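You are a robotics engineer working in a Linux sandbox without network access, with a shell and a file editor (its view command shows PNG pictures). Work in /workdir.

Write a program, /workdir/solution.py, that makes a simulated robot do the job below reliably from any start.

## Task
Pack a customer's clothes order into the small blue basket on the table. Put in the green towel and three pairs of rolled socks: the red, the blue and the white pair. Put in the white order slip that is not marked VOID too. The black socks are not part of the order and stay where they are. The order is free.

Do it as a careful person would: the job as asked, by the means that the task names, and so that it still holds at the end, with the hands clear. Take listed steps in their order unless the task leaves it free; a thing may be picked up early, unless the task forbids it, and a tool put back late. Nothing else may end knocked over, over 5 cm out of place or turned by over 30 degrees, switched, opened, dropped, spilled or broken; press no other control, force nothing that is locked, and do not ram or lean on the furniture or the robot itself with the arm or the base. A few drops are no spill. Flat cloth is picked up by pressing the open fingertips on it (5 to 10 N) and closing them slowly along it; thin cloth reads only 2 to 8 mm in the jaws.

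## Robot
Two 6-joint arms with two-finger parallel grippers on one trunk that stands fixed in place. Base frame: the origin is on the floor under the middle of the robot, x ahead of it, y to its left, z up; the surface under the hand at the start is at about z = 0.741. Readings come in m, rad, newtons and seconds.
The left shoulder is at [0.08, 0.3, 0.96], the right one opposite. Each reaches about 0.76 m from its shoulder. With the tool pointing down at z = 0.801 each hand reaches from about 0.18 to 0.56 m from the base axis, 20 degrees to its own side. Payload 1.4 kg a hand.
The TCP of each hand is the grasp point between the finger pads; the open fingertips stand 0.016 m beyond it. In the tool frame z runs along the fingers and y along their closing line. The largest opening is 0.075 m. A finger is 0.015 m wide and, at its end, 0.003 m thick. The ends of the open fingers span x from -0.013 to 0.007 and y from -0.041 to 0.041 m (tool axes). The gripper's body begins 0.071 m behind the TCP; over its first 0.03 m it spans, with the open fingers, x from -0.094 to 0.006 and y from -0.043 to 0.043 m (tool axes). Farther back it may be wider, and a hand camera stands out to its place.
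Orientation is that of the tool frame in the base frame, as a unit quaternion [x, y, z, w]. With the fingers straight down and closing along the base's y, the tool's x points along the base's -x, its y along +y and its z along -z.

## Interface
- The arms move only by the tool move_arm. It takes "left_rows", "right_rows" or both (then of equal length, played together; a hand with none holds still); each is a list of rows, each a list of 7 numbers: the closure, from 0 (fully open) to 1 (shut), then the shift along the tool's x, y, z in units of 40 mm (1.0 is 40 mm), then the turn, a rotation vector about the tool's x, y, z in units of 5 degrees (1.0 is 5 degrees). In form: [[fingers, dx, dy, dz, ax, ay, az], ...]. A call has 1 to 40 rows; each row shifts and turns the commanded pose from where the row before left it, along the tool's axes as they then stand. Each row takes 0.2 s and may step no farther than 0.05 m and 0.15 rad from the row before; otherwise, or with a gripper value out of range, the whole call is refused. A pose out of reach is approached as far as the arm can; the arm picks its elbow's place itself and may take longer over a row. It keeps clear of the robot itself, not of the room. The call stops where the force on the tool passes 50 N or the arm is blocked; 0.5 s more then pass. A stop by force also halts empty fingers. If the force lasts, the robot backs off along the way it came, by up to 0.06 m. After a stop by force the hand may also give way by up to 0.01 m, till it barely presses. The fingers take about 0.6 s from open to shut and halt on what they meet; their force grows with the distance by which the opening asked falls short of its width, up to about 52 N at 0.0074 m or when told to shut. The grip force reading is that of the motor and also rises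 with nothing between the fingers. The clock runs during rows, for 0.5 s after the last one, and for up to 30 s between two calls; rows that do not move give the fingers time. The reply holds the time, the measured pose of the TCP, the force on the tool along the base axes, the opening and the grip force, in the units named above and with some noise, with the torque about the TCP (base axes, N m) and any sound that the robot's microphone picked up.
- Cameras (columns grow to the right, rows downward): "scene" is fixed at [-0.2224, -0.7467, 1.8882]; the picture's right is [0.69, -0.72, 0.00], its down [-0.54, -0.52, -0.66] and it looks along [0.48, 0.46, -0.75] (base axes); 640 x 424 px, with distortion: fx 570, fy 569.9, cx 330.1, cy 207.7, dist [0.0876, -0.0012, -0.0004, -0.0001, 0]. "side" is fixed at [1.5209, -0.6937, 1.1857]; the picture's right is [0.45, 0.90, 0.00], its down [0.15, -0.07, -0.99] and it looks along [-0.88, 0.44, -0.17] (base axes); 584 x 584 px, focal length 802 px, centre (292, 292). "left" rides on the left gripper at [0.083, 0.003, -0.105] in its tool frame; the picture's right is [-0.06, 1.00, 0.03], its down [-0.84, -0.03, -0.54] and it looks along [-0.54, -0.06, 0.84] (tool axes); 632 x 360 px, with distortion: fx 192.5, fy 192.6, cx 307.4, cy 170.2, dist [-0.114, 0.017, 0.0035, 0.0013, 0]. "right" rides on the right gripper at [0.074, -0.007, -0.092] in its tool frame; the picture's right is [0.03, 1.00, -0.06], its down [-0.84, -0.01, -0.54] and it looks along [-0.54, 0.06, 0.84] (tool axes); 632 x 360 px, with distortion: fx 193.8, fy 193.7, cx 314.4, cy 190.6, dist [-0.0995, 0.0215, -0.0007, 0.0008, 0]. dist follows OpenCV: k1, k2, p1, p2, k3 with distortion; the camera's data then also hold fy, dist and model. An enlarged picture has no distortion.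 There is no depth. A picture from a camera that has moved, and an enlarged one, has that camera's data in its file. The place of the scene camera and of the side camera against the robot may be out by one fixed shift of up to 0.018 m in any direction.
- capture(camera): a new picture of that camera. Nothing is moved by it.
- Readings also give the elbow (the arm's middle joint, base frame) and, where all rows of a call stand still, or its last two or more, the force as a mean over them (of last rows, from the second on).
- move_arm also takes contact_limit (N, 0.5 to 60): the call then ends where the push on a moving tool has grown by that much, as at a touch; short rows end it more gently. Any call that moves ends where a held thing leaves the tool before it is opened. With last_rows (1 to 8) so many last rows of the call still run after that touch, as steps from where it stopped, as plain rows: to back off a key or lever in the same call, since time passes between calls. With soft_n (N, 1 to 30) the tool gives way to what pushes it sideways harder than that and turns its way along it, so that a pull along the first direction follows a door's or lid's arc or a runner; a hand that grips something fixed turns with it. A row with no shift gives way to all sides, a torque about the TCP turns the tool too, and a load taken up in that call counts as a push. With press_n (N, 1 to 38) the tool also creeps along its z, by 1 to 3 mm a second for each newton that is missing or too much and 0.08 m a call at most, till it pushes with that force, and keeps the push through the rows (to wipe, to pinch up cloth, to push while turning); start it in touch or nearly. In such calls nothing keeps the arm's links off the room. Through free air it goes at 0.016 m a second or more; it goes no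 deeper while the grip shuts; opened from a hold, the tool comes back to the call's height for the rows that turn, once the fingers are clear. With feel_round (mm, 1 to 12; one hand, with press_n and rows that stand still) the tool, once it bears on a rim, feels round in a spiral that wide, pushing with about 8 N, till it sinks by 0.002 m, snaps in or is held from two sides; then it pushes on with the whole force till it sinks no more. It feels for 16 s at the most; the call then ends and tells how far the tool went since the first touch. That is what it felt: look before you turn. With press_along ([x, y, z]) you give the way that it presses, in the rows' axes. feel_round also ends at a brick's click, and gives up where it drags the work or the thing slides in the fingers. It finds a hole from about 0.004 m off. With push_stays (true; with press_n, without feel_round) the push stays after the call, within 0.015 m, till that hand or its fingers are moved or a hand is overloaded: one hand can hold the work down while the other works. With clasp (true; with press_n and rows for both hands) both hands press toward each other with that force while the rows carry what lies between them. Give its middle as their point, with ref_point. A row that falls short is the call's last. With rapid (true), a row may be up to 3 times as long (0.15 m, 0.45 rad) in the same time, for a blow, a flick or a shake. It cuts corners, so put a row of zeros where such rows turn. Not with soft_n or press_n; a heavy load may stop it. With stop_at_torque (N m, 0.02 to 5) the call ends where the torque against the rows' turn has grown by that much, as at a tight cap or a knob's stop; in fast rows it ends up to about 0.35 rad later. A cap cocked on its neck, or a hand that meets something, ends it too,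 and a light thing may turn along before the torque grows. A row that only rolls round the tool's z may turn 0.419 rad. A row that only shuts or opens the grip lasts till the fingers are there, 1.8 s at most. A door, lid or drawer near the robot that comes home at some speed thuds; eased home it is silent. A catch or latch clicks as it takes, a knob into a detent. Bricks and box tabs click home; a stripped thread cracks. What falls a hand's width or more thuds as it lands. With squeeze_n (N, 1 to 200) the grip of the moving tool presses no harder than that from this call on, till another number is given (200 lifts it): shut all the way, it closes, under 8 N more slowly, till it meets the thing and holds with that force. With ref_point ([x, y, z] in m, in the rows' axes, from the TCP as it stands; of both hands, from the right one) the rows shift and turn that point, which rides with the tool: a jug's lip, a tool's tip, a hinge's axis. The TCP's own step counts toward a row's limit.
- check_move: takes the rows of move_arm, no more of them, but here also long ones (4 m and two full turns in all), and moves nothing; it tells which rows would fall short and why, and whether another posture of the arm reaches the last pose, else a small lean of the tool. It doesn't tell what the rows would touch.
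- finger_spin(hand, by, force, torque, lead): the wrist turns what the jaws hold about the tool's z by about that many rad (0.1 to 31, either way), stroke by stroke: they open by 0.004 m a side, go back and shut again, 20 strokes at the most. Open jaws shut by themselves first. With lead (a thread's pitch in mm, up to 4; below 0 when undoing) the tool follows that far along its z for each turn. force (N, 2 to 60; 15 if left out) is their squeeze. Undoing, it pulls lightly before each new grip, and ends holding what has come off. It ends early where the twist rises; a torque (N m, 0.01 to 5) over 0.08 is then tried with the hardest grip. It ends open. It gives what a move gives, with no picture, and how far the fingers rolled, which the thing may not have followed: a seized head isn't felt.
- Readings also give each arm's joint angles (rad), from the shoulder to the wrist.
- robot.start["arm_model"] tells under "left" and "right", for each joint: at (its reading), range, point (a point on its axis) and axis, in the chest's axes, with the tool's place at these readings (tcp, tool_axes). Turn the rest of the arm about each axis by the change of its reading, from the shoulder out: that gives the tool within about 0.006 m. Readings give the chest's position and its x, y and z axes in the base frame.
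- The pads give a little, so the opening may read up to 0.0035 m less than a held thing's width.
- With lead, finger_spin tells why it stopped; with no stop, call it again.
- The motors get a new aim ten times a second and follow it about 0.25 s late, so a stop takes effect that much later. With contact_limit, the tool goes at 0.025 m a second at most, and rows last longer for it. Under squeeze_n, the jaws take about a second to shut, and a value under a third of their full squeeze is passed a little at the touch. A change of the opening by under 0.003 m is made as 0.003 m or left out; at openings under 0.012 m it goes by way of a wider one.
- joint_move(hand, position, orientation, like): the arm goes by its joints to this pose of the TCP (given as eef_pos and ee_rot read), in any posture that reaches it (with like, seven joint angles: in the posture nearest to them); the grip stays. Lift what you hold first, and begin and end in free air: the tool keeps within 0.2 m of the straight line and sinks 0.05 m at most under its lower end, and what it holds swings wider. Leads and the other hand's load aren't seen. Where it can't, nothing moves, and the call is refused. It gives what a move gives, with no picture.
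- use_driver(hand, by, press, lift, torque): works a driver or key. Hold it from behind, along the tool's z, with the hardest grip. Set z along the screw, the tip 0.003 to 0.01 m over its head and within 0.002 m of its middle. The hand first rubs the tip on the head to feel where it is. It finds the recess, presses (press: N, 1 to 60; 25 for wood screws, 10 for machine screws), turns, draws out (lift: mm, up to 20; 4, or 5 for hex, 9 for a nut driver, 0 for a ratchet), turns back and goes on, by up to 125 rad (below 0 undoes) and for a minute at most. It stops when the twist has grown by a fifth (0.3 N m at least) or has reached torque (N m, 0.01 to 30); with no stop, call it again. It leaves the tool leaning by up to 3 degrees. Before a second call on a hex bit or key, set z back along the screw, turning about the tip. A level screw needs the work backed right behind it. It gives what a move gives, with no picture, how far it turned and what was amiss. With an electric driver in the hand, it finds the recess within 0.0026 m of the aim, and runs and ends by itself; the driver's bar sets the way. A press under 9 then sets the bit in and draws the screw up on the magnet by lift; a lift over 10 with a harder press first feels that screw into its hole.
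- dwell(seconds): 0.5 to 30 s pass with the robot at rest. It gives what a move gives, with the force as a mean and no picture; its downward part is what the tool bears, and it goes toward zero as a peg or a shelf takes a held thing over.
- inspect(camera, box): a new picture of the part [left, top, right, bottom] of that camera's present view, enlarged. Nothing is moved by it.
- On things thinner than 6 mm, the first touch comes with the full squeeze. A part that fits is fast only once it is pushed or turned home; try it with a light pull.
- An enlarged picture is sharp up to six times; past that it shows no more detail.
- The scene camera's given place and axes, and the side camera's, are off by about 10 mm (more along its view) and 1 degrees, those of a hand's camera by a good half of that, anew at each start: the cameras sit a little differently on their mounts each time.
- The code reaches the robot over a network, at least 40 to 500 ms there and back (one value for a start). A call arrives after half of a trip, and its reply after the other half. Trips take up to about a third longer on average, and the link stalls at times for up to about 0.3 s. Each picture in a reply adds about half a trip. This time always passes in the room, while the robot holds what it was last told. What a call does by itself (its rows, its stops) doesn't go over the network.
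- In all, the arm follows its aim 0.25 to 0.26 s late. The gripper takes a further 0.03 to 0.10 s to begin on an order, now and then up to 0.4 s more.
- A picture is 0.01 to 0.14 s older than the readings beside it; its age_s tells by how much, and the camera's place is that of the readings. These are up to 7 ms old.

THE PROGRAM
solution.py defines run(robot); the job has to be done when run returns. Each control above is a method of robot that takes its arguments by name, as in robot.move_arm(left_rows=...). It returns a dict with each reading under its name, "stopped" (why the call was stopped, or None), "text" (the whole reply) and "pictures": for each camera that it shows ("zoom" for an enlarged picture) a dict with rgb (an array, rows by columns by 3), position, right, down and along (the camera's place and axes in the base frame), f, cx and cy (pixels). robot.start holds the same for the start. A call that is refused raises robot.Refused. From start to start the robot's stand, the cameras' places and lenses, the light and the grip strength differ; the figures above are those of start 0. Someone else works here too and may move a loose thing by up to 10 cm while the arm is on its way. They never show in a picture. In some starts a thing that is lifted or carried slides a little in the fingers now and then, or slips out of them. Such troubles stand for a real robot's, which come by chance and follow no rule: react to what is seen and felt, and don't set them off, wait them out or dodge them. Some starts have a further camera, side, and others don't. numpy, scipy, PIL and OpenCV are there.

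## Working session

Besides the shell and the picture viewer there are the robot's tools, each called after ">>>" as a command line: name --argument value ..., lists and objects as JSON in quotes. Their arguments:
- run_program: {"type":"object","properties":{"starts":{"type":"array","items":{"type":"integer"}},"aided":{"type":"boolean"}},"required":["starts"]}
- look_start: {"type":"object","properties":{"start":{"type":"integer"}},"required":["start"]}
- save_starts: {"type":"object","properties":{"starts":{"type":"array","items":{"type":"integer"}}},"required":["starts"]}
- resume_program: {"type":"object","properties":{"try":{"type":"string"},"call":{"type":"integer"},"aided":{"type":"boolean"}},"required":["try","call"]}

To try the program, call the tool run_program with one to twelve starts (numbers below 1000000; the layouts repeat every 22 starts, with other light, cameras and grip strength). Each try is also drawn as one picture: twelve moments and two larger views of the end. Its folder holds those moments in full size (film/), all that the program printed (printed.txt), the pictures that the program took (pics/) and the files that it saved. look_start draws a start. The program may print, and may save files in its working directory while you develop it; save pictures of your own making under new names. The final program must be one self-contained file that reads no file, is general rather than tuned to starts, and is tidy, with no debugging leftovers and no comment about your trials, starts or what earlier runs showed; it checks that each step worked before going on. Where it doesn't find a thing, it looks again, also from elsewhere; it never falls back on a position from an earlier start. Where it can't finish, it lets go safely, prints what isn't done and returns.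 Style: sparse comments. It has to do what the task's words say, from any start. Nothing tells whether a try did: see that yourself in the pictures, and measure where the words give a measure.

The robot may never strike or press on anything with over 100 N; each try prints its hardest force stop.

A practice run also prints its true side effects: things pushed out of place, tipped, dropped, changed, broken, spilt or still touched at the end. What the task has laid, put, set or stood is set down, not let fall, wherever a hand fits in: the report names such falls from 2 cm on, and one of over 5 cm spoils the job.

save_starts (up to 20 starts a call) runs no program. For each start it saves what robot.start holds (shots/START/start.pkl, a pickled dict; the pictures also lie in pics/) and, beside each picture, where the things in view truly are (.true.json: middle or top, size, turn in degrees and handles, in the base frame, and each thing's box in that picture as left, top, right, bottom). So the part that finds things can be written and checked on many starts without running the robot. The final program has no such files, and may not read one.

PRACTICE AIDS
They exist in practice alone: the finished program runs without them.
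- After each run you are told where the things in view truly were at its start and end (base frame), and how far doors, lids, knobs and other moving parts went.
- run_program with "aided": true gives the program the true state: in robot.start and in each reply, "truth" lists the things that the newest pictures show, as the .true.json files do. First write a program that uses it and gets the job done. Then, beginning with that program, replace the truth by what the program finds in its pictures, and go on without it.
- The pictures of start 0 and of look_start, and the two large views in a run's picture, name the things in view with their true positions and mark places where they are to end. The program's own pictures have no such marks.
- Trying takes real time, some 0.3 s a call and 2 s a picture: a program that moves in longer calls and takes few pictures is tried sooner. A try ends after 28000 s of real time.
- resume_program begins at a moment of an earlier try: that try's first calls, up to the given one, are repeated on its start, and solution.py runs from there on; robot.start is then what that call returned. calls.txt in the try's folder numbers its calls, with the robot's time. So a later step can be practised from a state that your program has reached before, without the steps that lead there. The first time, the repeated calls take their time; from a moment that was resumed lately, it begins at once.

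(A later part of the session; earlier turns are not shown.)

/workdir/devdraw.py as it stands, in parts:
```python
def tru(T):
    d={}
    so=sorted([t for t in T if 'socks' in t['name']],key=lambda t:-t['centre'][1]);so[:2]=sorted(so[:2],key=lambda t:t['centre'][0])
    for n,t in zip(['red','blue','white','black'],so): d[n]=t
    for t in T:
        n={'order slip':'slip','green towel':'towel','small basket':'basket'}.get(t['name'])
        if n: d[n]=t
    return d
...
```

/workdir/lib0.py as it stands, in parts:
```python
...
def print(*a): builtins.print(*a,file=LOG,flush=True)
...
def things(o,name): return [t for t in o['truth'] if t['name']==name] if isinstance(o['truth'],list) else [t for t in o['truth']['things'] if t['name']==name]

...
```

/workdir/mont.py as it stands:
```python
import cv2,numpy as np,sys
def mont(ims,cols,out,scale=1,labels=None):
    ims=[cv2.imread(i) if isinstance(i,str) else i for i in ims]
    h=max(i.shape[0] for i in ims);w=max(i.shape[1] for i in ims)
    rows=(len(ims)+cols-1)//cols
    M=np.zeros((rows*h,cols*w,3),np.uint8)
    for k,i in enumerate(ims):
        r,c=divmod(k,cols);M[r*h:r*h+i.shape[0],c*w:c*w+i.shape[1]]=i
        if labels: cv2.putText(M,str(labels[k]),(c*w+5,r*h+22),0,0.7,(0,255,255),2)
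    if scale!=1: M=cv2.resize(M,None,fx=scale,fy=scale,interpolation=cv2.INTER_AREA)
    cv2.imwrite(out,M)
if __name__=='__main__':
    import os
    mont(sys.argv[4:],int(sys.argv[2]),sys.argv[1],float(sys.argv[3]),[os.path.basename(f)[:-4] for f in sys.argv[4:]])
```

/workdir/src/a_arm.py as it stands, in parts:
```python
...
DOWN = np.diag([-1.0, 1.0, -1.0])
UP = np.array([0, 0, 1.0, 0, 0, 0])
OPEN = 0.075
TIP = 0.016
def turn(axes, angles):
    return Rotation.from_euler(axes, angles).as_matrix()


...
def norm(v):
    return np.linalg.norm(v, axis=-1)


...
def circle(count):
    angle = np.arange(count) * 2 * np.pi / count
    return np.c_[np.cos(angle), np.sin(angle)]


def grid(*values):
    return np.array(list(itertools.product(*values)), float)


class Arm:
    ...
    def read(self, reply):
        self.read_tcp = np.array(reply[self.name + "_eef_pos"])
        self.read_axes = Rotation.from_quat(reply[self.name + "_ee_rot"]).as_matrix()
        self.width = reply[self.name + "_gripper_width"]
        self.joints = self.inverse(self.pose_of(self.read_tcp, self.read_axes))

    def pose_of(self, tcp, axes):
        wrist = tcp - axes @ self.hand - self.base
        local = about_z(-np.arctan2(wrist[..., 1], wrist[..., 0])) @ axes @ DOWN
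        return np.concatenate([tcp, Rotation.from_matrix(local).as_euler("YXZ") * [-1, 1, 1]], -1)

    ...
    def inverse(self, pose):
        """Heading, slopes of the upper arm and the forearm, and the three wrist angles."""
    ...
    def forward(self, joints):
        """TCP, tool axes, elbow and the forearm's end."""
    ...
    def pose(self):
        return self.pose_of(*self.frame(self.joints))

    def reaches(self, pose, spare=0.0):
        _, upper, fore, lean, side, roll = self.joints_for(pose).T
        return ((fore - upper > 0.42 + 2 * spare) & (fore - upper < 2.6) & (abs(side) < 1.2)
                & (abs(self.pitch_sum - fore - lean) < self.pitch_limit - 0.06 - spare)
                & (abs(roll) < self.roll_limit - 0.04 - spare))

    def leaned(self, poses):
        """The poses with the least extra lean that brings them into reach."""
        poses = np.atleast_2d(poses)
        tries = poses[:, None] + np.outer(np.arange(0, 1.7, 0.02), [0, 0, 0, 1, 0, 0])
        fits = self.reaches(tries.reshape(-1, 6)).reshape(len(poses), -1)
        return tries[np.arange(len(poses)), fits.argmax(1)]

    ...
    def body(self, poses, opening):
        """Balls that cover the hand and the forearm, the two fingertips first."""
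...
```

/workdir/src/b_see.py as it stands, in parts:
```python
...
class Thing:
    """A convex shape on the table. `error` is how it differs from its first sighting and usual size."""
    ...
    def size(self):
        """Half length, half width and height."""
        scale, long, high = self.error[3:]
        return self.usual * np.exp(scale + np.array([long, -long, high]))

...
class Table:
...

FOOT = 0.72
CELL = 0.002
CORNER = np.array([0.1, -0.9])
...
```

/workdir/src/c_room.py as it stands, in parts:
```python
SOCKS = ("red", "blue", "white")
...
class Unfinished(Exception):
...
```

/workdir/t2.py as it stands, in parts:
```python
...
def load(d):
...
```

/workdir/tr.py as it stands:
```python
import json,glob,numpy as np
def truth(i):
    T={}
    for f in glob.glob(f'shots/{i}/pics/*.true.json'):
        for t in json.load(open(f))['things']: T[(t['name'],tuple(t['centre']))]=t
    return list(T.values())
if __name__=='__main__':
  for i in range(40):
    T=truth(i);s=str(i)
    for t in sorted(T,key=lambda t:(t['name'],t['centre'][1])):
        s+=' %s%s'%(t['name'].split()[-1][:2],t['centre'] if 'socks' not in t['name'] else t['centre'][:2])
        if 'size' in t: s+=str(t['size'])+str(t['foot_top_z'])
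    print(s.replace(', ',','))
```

```bash
cd /workdir && df -h . | tail -1 && ls runs/007_start0 runs/007_start0/pics && cat runs/007_start0/calls.txt | head -30 && cat runs/007_start0/printed.txt && python3 t2.py runs/007_start0 && grep -h -A3 "pinch" runs/006_start0/log.txt | head -30 | cut -c1-260
```

```text
/dev/vda        252G  2.0G   80G   3% /
runs/007_start0:
calls.txt
film
film.png
pics
printed.txt
rec.pkl
solution.py

runs/007_start0/pics:
000_left.json
000_left.png
000_right.json
000_right.png
000_scene.json
000_scene.png
000_side.json
000_side.png
003_scene.json
003_scene.png
004_right.json
004_right.png
005_left.json
005_left.png
007_right.json
007_right.png
010_right.json
010_right.png
013_right.json
013_right.png
017_left.json
017_left.png
019_left.json
019_left.png
022_left.json
022_left.png
1 1.9 s move_arm
2 4.3 s move_arm
3 4.9 s capture
4 5.3 s capture
5 5.8 s capture
6 8.8 s move_arm
7 9.1 s capture
8 12.7 s move_arm
9 13.0 s capture
10 18.6 s move_arm
11 19.0 s capture
12 23.4 s move_arm
13 27.0 s move_arm
14 27.4 s capture
15 31.0 s move_arm
16 31.3 s capture
17 37.0 s move_arm
18 37.3 s capture
19 41.7 s move_arm
True True True True True True True True right lens [ 73.3  -6.6 -91.9] [  93.    -8.5 -108.7] left lens [  83.2    3.5 -104.2] [ 76.3  -2.3 -95.4] 
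runs/007_start0 True dz 7 -4 ['slip', 'red', 'blue', 'white', 'black', 'towel'] 1 time 6
    basket[-5  4] n6 e0.6 slip[1 3] n4 e0.1 red[-3  1] n4 e0.4 blue[-2  3] n5 e0.3 white[-1  3] n5 e0.7 black[-2  2] n2 e0.3 towel[-9  0] n5 e0.6
   sizes [371 372 203] [129  92   1] [89 76 54] [89 76 55] [85 74 56] [89 76 55] [308 306  10] [0.365, 0.205]
   offs [ 0.  -0.2 -3.1 -4.  -1.4  1. ] [-0.   0.4 -1.2 -0.3  0.3 -1.2] play [0.1 0.2 0.1]
pinch t 29.8 p [ 0.4555 -0.5038  0.7656] err [ 0.0007  0.0027 -0.0011] rerr [-0.4 -1.1  0.1] F [0.3 0.8 9.3] M [-0.07, -0.1, 0.03] w 0.0 gf 3.3 stop 
go t 32.3 p [ 0.4498 -0.5007  0.7856] err [-0.0057  0.0031 -0.04  ] rerr [0.3 0.5 0.1] F [-2.2  1.  -2.7] M [0.01, -0.08, 0.0] w 0.0 gf 0.0 stop 
RES 0 0.25 7 0.0 [0.454, -0.542, 0.742] 0.743 1.0
go t 34.6 p [ 0.4506 -0.5014  0.7902] err [-0.0049  0.0024 -0.0354] rerr [0.1 0.1 0.1] F [-1.8  2.  -1.4] M [0.03, -0.02, -0.04] w 0.0567 gf 0.0 stop 
--
pinch t 46.8 p [ 0.4533 -0.5287  0.7651] err [ 0.0008  0.0007 -0.0021] rerr [-0.7 -2.5 -0. ] F [ 2.1  0.4 10. ] M [-0.1, -0.12, 0.05] w 0.0 gf 40.3 stop 
go t 49.4 p [ 0.444  -0.5241  0.7865] err [-0.0093  0.0046 -0.0386] rerr [ 0.2 -0.7 -0.1] F [ 3.1 -0.1 -1.7] M [-0.04, -0.04, -0.05] w 0.0 gf 40.2 stop 
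RES 1.5 0.25 7 0.0 [0.447, -0.567, 0.742] 0.743 1.0
go t 51.7 p [ 0.4441 -0.5238  0.7894] err [-0.0092  0.0049 -0.0357] rerr [ 0.2 -0.7 -0.1] F [-1.6  1.  -1.3] M [0.02, -0.02, -0.02] w 0.0561 gf 0.1 stop 
--
pinch t 67.9 p [ 0.4423 -0.5523  0.7662] err [ 0.0003  0.0013 -0.0018] rerr [-1.3 -2.2 -0.3] F [ 4.1 -2.4  9.3] M [-0.02, -0.09, 0.02] w 0.0019 gf 6.7 stop 
go t 70.6 p [ 0.4348 -0.5459  0.7855] err [-0.0075  0.0064 -0.0407] rerr [-0.1 -0.4 -0.2] F [ 4.1 -2.  -3.2] M [-0.02, -0.02, -0.03] w 0.0015 gf 5.6 stop 
RES -1.5 0.25 7 0.0015 [0.437, -0.572, 0.756] 0.77 0.88
go t 72.9 p [ 0.4343 -0.5468  0.7866] err [-0.008   0.0055 -0.0396] rerr [-0.1 -0.4  0.1] F [ 0.1 -0.1 -1.5] M [-0.04, 0.02, -0.02] w 0.0558 gf 0.1 stop 
--
pinch t 89.7 p [ 0.4319 -0.5669  0.7641] err [ 0.001  -0.0019 -0.0032] rerr [-1.  -2.5 -0.2] F [0.8 0.8 9.9] M [-0.01, -0.07, 0.03] w 0.0015 gf 8.9 stop 
go t 92.4 p [ 0.4222 -0.5607  0.7828] err [-0.0097  0.0062 -0.0413] rerr [ 0.3 -0.4 -0.1] F [ 0.8  1.  -2.6] M [-0.08, -0.01, -0.02] w 0.0015 gf 8.4 stop 
RES 3 0.25 7 0.0015 [0.426, -0.586, 0.756] 0.773 0.87
go t 95.0 p [ 0.4223 -0.5607  0.7827] err [-0.0096  0.0062 -0.0414] rerr [ 0.3 -0.4 -0.1] F [ 2.1 -1.4 -2.2] M [-0.03, -0.02, -0.05] w 0.0561 gf 0.0 stop 
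--
pinch t 112.4 p [ 0.4185 -0.5793  0.7659] err [ 0.0013 -0.0027 -0.0017] rerr [-2.2 -2.4 -0. ] F [-6.3  4.5 10.9] M [-0.14, -0.2, 0.06] w 0.0025 gf 10.6 stop 
go t 115.1 p [ 0.41   -0.5699  0.7845] err [-0.0085  0.0094 -0.0414] rerr [ 0.  -0.5  0. ] F [ 7.9 -6.4 -2.9] M [-0.09, 0.03, -0.02] w 0.0022 gf 10.0 stop 
RES -3 0.25 7 0.0022 [0.42, -0.585, 0.768] 0.795 0.37
go t 117.7 p [ 0.4102 -0.5711  0.7893] err [-0.0083  0.0082 -0.0366] rerr [-0.1 -0.6  0. ] F [-2.1  0.9 -0.8] M [-0.06, 0.0, -0.01] w 0.0561 gf 0.1 stop 
--
pinch t 134.9 p [ 0.4138 -0.5904  0.7599] err [ 0.004  -0.0086 -0.0041] rerr [-3.2 -2.7 -0.1] F [-4.9  4.4 15.5] M [-0.11, -0.3, 0.05] w 0.0034 gf 5.9 stop 
go t 138.2 p [ 0.4026 -0.5787  0.7663] err [-0.0112  0.0117 -0.0536] rerr [-0.3 -0.6  0. ] F [-0.9  0.9 -0.3] M [-0.05, -0.01, 0.0] w 0.0015 gf 52.2 stop 
RES 3 0.25 14 0.0015 [0.408, -0.59, 0.76] 0.789 0.29
go t 140.5 p [ 0.4036 -0.5781  0.7658] err [-0.0102  0.0123 -0.0541] rerr [ 0.1 -0.9 -0.1] F [ 3.7 -1.6 -0.7] M [-0.01, 0.04, -0.02] w 0.0558 gf 0.1 stop 
--
```

View /workdir/v/a.png

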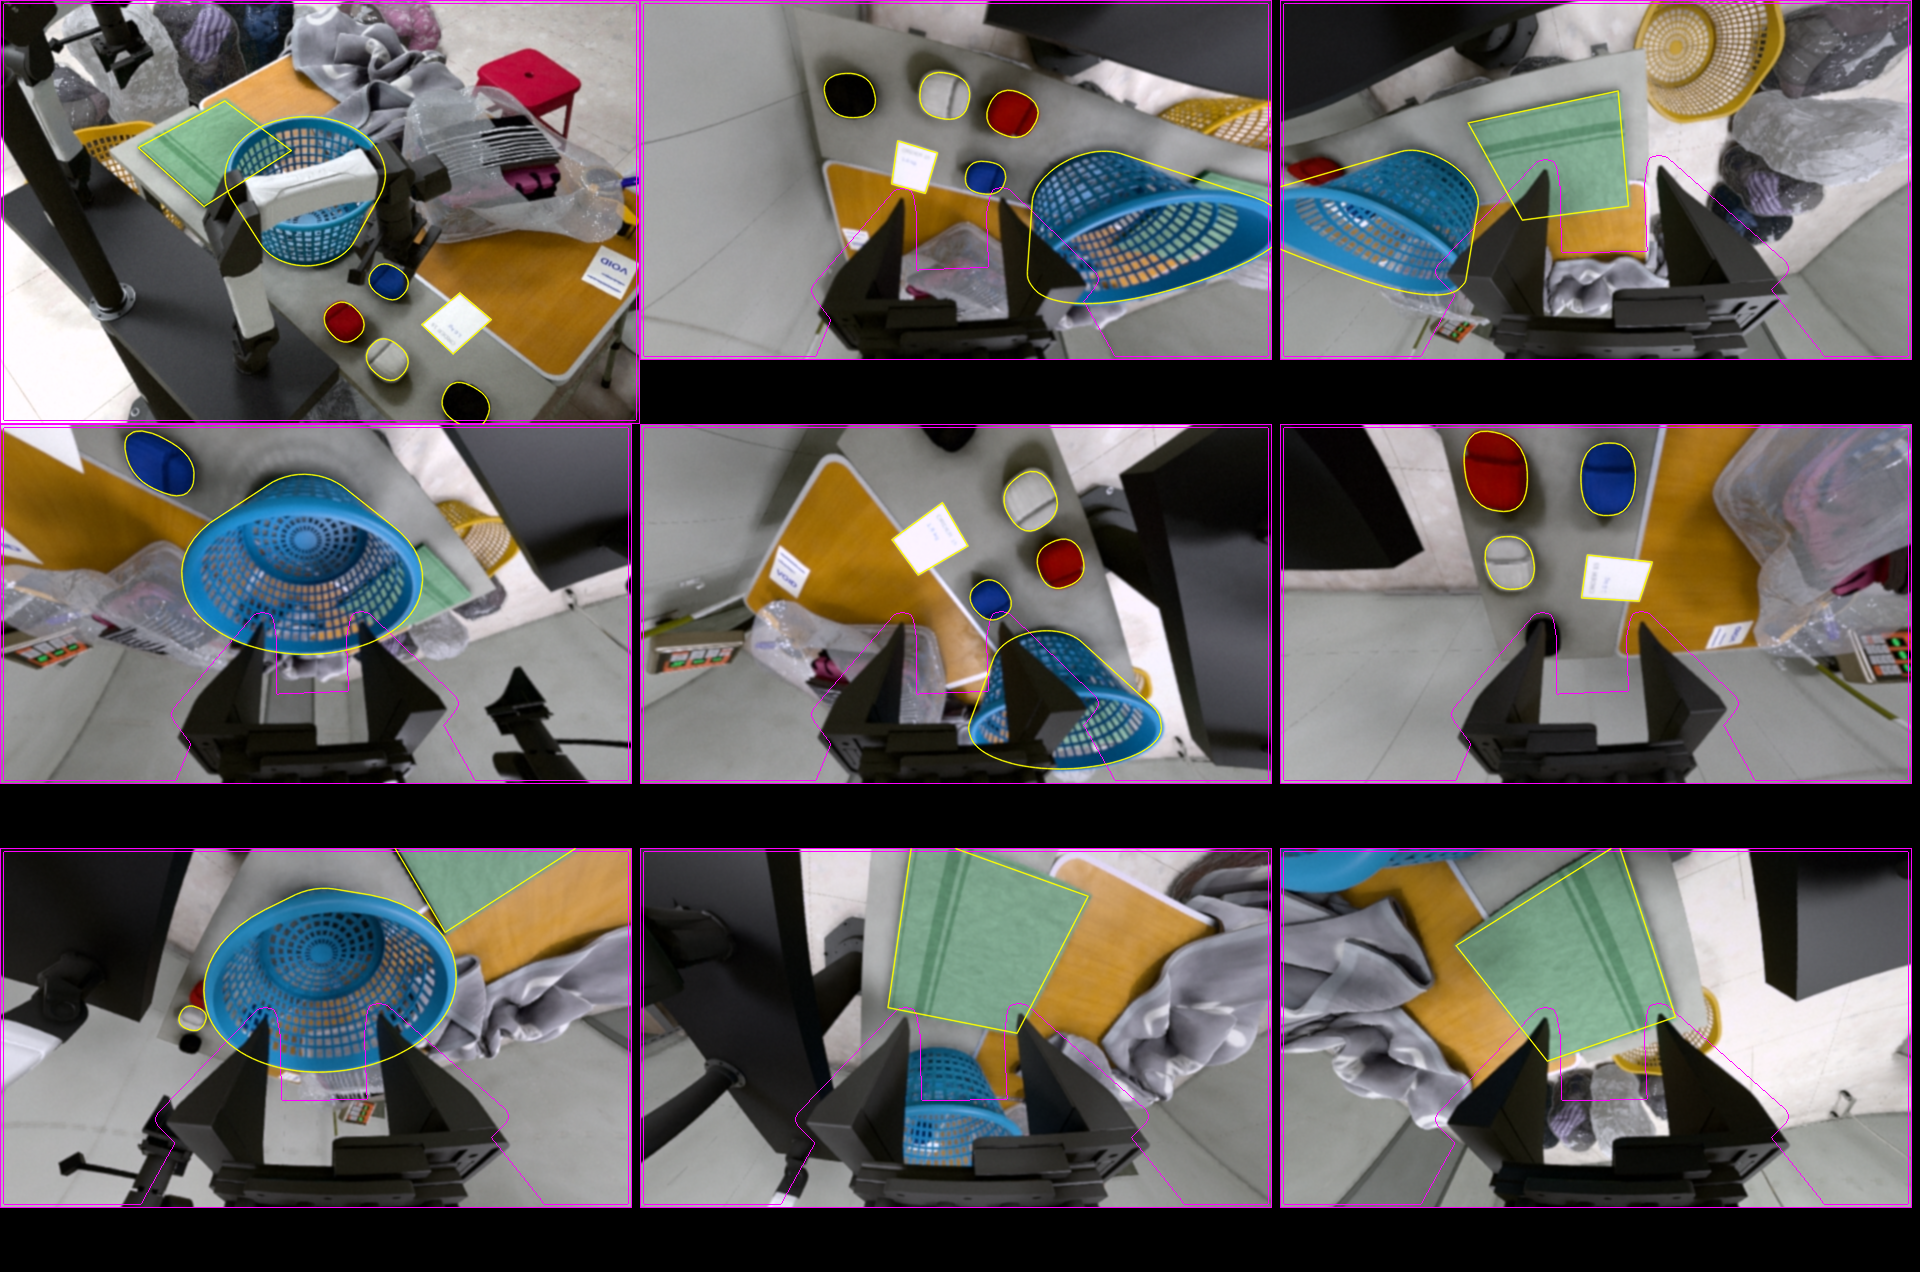

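```bash
cd /workdir && cat > src/d_plan.py <<'EOF'
MARGIN = 0.025
FLOOR = 0.008


class Planner(Room):
    """Chooses poses and ways that keep clear of the basket, the table and the socks."""

    @property
    def rim(self):
        return self.table.z + self.basket.size[2]

    def clearance(self, arm, poses, opening=OPEN, load=(), besides=None):
        """The least gap at each pose; a load is balls (depth, radius) that hang under the TCP."""
        centres, radii = arm.body(poses, opening)
        over_table = (centres[:, 4:, 2] - radii[4:]).min(1) - self.table.z + 0.01
        for depth, radius in load:
            centres = np.concatenate([centres, poses[:, None, :3] - [0, 0, depth]], 1)
            radii = np.r_[radii, radius]
        shelf = abs(centres - arm.base * [1, 0, 1] + [0.2, 0, 0.1]) - [0.29, abs(arm.base[1]) + 0.12, 0.035]
        gaps = [norm(np.maximum(shelf, 0))]
        section = np.stack([norm(centres[..., :2] - self.basket.centre), centres[..., 2] - self.table.z], -1)
        wall = np.array([[FOOT, 0], [MOUTH, 1], [1, 0.98]]) * self.basket.size[1:]
        for start, run in zip(wall, np.diff(wall, axis=0)):
            along = np.clip((section - start) @ run / (run @ run), 0, 1)
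            gaps.append(norm(section - start - along[..., None] * run))
        for name, thing in self.things.items():
            if name in (*SOCKS, "black") and name != besides:
                gaps.append(norm(centres - np.r_[thing.centre, self.table.z + 0.02]) - 0.038)
        return np.minimum((np.min(gaps, 0) - radii).min(1), over_table)

    def way_cost(self, arm, starts, ends, **hand):
        """How badly the straight ways come too near something; infinite if the end is out of reach."""
        cost = np.full(len(ends), np.inf)
        fits = arm.reaches(ends, 0.05)
        if fits.any():
            starts, ends = arm.leaned(starts[fits]), ends[fits]
            gaps = [self.clearance(arm, starts + part * (ends - starts), **hand) for part in np.linspace(0, 1, 7)]
            cost[fits] = (np.maximum(MARGIN + 0.01 - np.min(gaps, 0), 0) / 0.01) ** 2 + 100 * ~arm.reaches(starts)
        return cost

    def plan_grasp(self, name, arms):
        """The best arm, the pose that it takes the thing in, and the pose that it comes from."""
        thing = self.things[name]
        flat = name not in SOCKS
        off, tip, cant = grid(np.arange(24) * np.pi / 12, np.arange(-7, 8) * 0.12,
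                              [0] if flat else np.arange(-3, 4) * 0.1).T
        axes = turn("ZYX", np.c_[thing.yaw + off, tip, cant]) @ DOWN
        height = TIP + thing.size[2] if flat else 0.55 * thing.size[2]
        tcp = np.tile(np.r_[thing.centre, self.table.z + height], (len(axes), 1))
        askew = {"slip": 0.3, "towel": 0}.get(name, 8) * np.sin(off) ** 2 + 4 * tip ** 2 + 25 * cant ** 2
        plans = []
        for arm in arms:
            grasps = arm.pose_of(tcp, axes)
            hovers = arm.pose_of(tcp - 0.05 * axes[..., 2] + [0, 0, 0.05], axes)
            cost = askew + self.way_cost(arm, hovers, grasps, besides=name)
            cost += 0.05 * abs(grasps[:, 5] - arm.pose[5]) + flat * np.sin(grasps[:, 5]) ** 2
            best = cost.argmin()
            plans.append((cost[best], arm, grasps[best], hovers[best]))
        cost, *plan = min(plans, key=lambda plan: plan[0])
        self.last_cost = cost
        if cost > 30:
            raise Unfinished("no hand can get at it")
        return plan

    def plan_places(self, arm, height, opening, load):
        """For spots across the basket's floor: the cost, the best pose there and the pose over the rim."""
        spots = self.basket.centre + np.r_[[[0, 0]], 0.025 * circle(6), 0.048 * circle(12), 0.065 * circle(12)]
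        angles = grid(np.arange(7) * 0.14 - 0.14, [-0.25, 0, 0.25], np.arange(-3, 4) * 0.6)
        axes = arm.forward(arm.inverse(np.c_[np.tile(np.r_[spots[0], height], (len(angles), 1)), angles]))[1]
        rise = self.rim + 0.04 + sum(load[-1]) - height
        slant = -axes[:, :2, 2] / -axes[:, 2:, 2] * (self.rim - height)
        plans = []
        for spot in spots:
            places = np.c_[np.tile(np.r_[spot, height], (len(angles), 1)), angles]
            entries = places + rise * UP
            entries[:, :2] += 0.6 * slant + 0.4 * (spots[0] - spot)
            cost = self.way_cost(arm, entries, places, opening=opening, load=load)
            cost += 2 * norm(angles[:, :2]) ** 2 + 0.1 * abs(angles[:, 2] - arm.pose[5])
            best = cost.argmin()
            plans.append((cost[best], places[best], entries[best]))
        return map(np.array, zip(*plans))

EOF
python3 - <<'EOF'
import re
s=open('/workdir/src/b_see.py').read()
s=s.replace("FOOT = 0.72\n","FOOT, MOUTH = 0.72, 0.9\n")
open('/workdir/src/b_see.py','w').write(s)
EOF
cat > t4.py <<'EOF'
import pickle,sys,time
exec(''.join(open('src/'+f).read() for f in('a_arm.py','b_see.py','c_room.py','d_plan.py')))
exec(open('devdraw.py').read())
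from tr import truth
np.set_printoptions(precision=2,suppress=True,linewidth=200)
class Rb: pass
def mk(i):
    r=Rb();r.start=pickle.load(open(f'shots/{i}/start.pkl','rb'));p=Planner(r);T=tru(truth(i))
    b=T['basket'];p.table=Table(b['foot_top_z'][0]);p.basket=Thing('basket',b['centre'][:2]);p.basket.usual=np.array([b['size'][0]/2,b['size'][0]/2,b['size'][2]])
    for n,t in T.items():
        if n!='basket': p.things[n]=Thing(n,t['centre'][:2],np.pi/2 if n in SOCKS else 0)
    return p
if __name__=='__main__':
  for i in map(int,sys.argv[1:]):
    p=mk(i);t=time.time();print(i,'z',p.table.z,'B',p.basket.centre,p.basket.size)
    for n in('slip',*SOCKS,'towel'):
        try: a,g,h=p.plan_grasp(n,p.arms);print('  ',n,a.name,g[3:],'%.1f'%p.last_cost,end='')
        except Unfinished: print('  ',n,'FAIL',p.last_cost,end='')
    print(' t%.1f'%(time.time()-t));t=time.time()
    for n,a,h,o,l in(('slip',0,.03,.03,[(.016,.04)]),('sock',0,.038,OPEN,[(.005,.025)]),('towel',1,.11,.04,[(.2,.02)])):
        c,P,E=p.plan_places(p.arms[a],p.table.z+h,o,l);print('  ',n,np.minimum(c,99).round().astype(int),P[0,3:],' t%.1f'%(time.time()-t))
EOF
python3 t4.py 0 1 2 3 5 7 8 9 10 11 13 15
```

```text
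0 z 0.741 B [ 0.44 -0.07] [0.19 0.19 0.2 ]
   slip right [-0.    0.    0.22] 0.1   red right [-0.    0.   -1.19] 0.1   blue right [-0.14  0.33 -1.16] 0.6   white right [-0.    0.   -0.79] 0.1   towel left [-0.    0.   -0.01] 0.0 t0.8
   slip [0 0 0 0 0 0 0 0 0 0 0 0 0 0 0 0 0 0 0 1 1 1 1 1 1 1 2 1 1 1 1] [0.14 0.   0.6 ]  t0.7
   sock [0 0 0 0 0 0 0 0 1 0 0 0 0 1 0 1 0 0 0 0 1 1 1 1 0 2 3 2 1 1 1] [0.14 0.   0.  ]  t1.4
   towel [0 0 0 0 0 0 0 0 0 0 0 0 1 0 0 0 0 0 0 0 0 0 0 1 1 0 0 0 0 1 1] [ 0.14  0.   -1.8 ]  t1.9
1 z 0.656 B [ 0.43 -0.09] [0.17 0.17 0.19]
   slip right [-0.   0.   0.2] 0.1   red right [ 0.09  0.03 -1.24] 0.6   blue right [-0.21  0.44 -1.11] 1.0   white right [-0.    0.   -0.84] 0.0   towel left [-0.    0.    0.11] 0.0 t0.8
   slip [0 1 1 1 0 1 1 1 1 0 0 1 1 2 3 2 1 1 1 3 3 3 3 4 3 3 7 3 3 5 3] [ 0.   0.  -1.8]  t0.7
   sock [1 1 1 1 2 2 1 1 1 1 0 1 1 4 3 3 1 1 0 2 3 2 3 5 3 6 8 6 2 5 3] [ 0.14  0.   -0.6 ]  t1.5
   towel [0 0 0 0 0 0 0 0 0 0 0 0 0 0 0 0 0 0 0 0 0 0 0 0 0 0 0 0 0 1 1] [ 0.14  0.   -1.8 ]  t1.9
2 z 0.662 B [0.47 0.09] [0.17 0.17 0.19]
   slip right [-0.    0.    0.03] 0.0   red right [ 0.03  0.12 -1.83] 0.7   blue right [0.12 0.47 1.31] 1.0   white right [-0.    0.    1.34] 0.1   towel left [-0.    0.   -0.04] 0.0 t0.9
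   slip [ 1  1  0  0  1  3  1  1  1  1  1  1  0  5  7  8  4  0  1  2  2  2  2  4  4  8 12  9  6  4  4] [0.14 0.   1.8 ]  t0.4
   sock [ 2  1  0  0  3  3  1  1  1  1  1  0  1  4 11 12  4  1  0  1  2  2  1  3  3 13 13 12 11  3  3] [0.28 0.   1.2 ]  t0.9
   towel [0 0 0 0 0 0 0 0 0 0 0 0 0 0 0 0 0 0 0 0 0 0 0 0 0 0 0 0 0 0 0] [0. 0. 0.]  t1.6
3 z 0.662 B [ 0.45 -0.05] [0.18 0.18 0.2 ]
   slip right [0.12 0.01 0.04] 0.1   red right [0.07 0.35 1.37] 1.1   blue right [-0.14  0.46 -1.27] 1.4   white right [-0.    0.   -1.05] 0.1   towel left [-0.    0.    0.02] 0.0 t0.8
   slip [0 0 0 0 0 0 0 0 0 0 0 0 0 0 1 0 0 0 0 1 1 1 1 2 1 1 2 1 1 1 1] [0.14 0.   0.6 ]  t0.7
   sock [0 0 0 0 0 0 0 0 1 1 0 0 0 1 1 2 0 0 0 1 1 1 1 2 1 2 3 3 1 2 1] [0.14 0.   0.  ]  t1.4
   towel [0 0 0 0 0 0 0 0 0 0 0 0 0 0 0 0 0 0 0 0 0 0 0 0 0 0 0 0 0 0 0] [ 0.14  0.   -1.2 ]  t1.9
5 z 0.653 B [ 0.52 -0.05] [0.17 0.17 0.18]
   slip right [0.12 0.   0.03] 0.1   red right [ 0.1   0.01 -1.49] 0.6   blue right [-0.12  0.47 -1.3 ] 1.0   white right [-0.    0.   -1.15] 0.0   towel left [0.12 0.   0.04] 0.1 t0.7
   slip [0 1 1 1 2 2 1 1 1 1 1 1 1 3 5 3 2 1 1 4 4 4 4 6 4 4 7 4 4 6 4] [ 0.   0.  -1.8]  t0.5
   sock [ 2  1  1  1  2  3  1  2  2  1  0  1  2  7  7  6  2  1  1  2  3  2  3  6  4  7 14  6  3  6  3] [ 0.   0.  -1.8]  t1.0
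   towel [1 1 0 1 1 0 1 1 1 0 0 2 1 1 0 0 1 1 1 1 1 0 1 4 3 0 0 0 1 1 1] [ 0.28  0.   -1.8 ]  t1.4
7 z 0.725 B [ 0.5  -0.07] [0.19 0.19 0.21]
   slip right [0.24 0.03 0.13] 0.3   red right [-0.04  0.11 -1.23] 0.4   blue right [-0.17  0.45 -1.19] 1.0   white right [-0.    0.   -0.96] 0.0   towel left [-0.  0.  0.] 0.0 t0.7
   slip [0 0 0 0 0 0 0 0 0 0 0 0 0 0 0 0 0 0 0 0 0 0 0 0 0 0 1 0 0 1 0] [0.14 0.   0.  ]  t0.6
   sock [0 0 0 0 0 0 0 0 0 0 0 0 0 1 1 0 0 0 0 0 1 0 0 1 0 1 1 0 0 1 0] [0.14 0.   0.  ]  t1.2
   towel [0 1 0 0 0 0 1 1 1 0 0 1 1 0 0 1 1 1 1 1 1 0 0 1 3 2 0 1 1 1 1] [ 0.28  0.   -1.8 ]  t1.6
8 z 0.744 B [0.41 0.08] [0.19 0.19 0.21]
   slip right [-0.    0.   -0.07] 0.0   red right [-0.    0.   -1.93] 0.5   blue right [ 0.01  0.36 -1.59] 0.6   white right [-0.1  -0.03 -1.29] 0.9   towel left [-0.    0.    0.09] 0.0 t0.9
   slip [0 0 0 0 0 0 0 0 0 0 0 0 0 0 0 0 0 0 0 0 0 0 0 1 0 0 1 1 1 0 0] [0.14 0.   1.2 ]  t0.6
   sock [0 0 0 0 0 0 0 0 0 0 0 0 0 0 1 1 0 0 0 0 1 0 0 0 0 1 1 1 0 0 1] [0.14 0.   1.2 ]  t1.1
   towel [0 0 0 0 0 0 0 0 0 0 0 0 0 0 0 0 0 0 0 0 0 0 0 0 0 0 0 0 0 0 0] [0. 0. 0.]  t1.8
9 z 0.742 B [0.49 0.01] [0.19 0.19 0.21]
   slip right [-0.    0.    0.04] 0.0   red right [-0.    0.   -1.61] 0.1   blue right [-0.06  0.36 -1.41] 0.6   white right [-0.    0.   -1.13] 0.1   towel left [0.12 0.01 0.07] 0.1 t0.8
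   slip [0 0 0 0 0 0 0 0 0 0 0 0 0 0 1 0 0 0 0 1 1 1 1 1 0 2 1 1 0 1 1] [0.14 0.   1.2 ]  t0.5
   sock [0 0 0 0 0 1 0 0 0 0 0 0 0 0 2 2 0 0 0 0 1 1 0 1 0 1 5 3 1 1 1] [0.14 0.   1.2 ]  t1.0
   towel [0 0 0 0 0 0 0 0 0 0 0 0 0 0 0 0 0 0 0 0 0 0 0 0 0 0 0 0 0 0 0] [ 0.14  0.   -1.2 ]  t1.5
10 z 0.641 B [ 0.52 -0.12] [0.16 0.16 0.17]
   slip right [0.12 0.02 0.17] 0.1   red right [-0.    0.   -1.27] 0.3   blue right [-0.2   0.44 -1.13] 1.0   white right [-0.    0.   -0.96] 0.0   towel left [ 0.12 -0.01 -0.07] 0.1 t0.7
   slip [ 2  2  2  2  2  3  2  2  2  1  2  2  4  7  5  3  2  2  1  7  7  7  8 10  7  9 11  7  7  9  7] [ 0.   0.  -1.8]  t0.6
   sock [ 3  1  3  2  4  3  2  3  2  2  2  2  4  7  5  5  2  2  1  5  5  3  8  9  6 12 11  5  7  9  4] [ 0.14  0.   -0.6 ]  t1.3
   towel [ 2  1  2  6  5  1  1  1  1  1  2  6  6  2  1  1  1  1  1  1  1  1  4  5  5  5  2  1  1 99 99] [0.42 0.25 1.8 ]  t1.5
11 z 0.672 B [ 0.52 -0.12] [0.17 0.17 0.19]
   slip right [0.24 0.04 0.17] 0.3   red right [ 0.09  0.03 -1.25] 0.5   blue right [-0.2   0.44 -1.14] 1.0   white right [-0.    0.   -0.95] 0.0   towel left [ 0.12 -0.01 -0.1 ] 0.1 t0.8
   slip [0 0 1 1 0 1 1 1 1 0 1 1 2 3 2 1 0 1 0 3 3 3 4 5 3 5 6 3 3 5 3] [0.  0.  1.8]  t0.6
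   sock [1 0 1 1 1 1 1 1 1 1 0 0 1 3 2 2 1 1 0 3 3 1 4 5 3 7 6 2 3 5 2] [0.14 0.   0.6 ]  t1.3
   towel [ 2  1  1  3  4  1  1  1  1  1  2  6  8  4  1  1  1  1  1  1  1  1  5  8  8  6  1  1  1  1 99] [ 0.42 -0.25 -1.8 ]  t1.5
13 z 0.643 B [ 0.52 -0.11] [0.17 0.17 0.19]
   slip right [0.24 0.03 0.12] 0.3   red right [ 0.19 -0.17 -1.11] 1.1   blue right [-0.18  0.45 -1.18] 1.0   white right [-0.    0.   -1.01] 0.0   towel left [0.12 0.02 0.14] 0.1 t0.7
   slip [0 0 1 1 0 1 1 1 1 0 0 1 1 3 1 1 0 1 0 3 3 3 4 5 3 4 5 3 3 5 3] [ 0.   0.  -1.8]  t0.6
   sock [1 0 1 0 1 1 1 1 1 1 0 0 1 3 4 2 1 1 0 2 2 1 3 4 3 6 5 2 3 5 2] [ 0.14  0.   -0.6 ]  t1.2
   towel [2 1 1 3 1 0 1 1 1 1 2 4 6 4 1 1 1 1 1 1 1 1 4 7 9 2 0 1 1 1 1] [0.42 0.   1.8 ]  t1.5
15 z 0.761 B [0.47 0.02] [0.19 0.19 0.21]
   slip right [-0.    0.    0.03] 0.0   red right [-0.    0.   -1.61] 0.1   blue right [-0.05  0.36 -1.42] 0.6   white right [-0.   0.  -1.1] 0.1   towel left [-0.    0.    0.01] 0.0 t0.8
   slip [0 0 0 0 0 0 0 0 0 0 0 0 0 0 0 0 0 0 0 1 1 0 1 1 0 1 1 1 0 1 1] [0.14 0.   1.2 ]  t0.5
   sock [0 0 0 0 0 0 0 0 0 0 0 0 0 0 1 1 0 0 0 1 0 0 0 0 0 1 1 2 1 0 0] [0.14 0.   1.2 ]  t1.0
   towel [0 0 0 0 0 0 0 0 0 0 0 0 0 0 0 0 0 0 0 0 0 0 0 0 0 0 0 0 0 0 0] [0.28 0.   0.  ]  t1.6
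```

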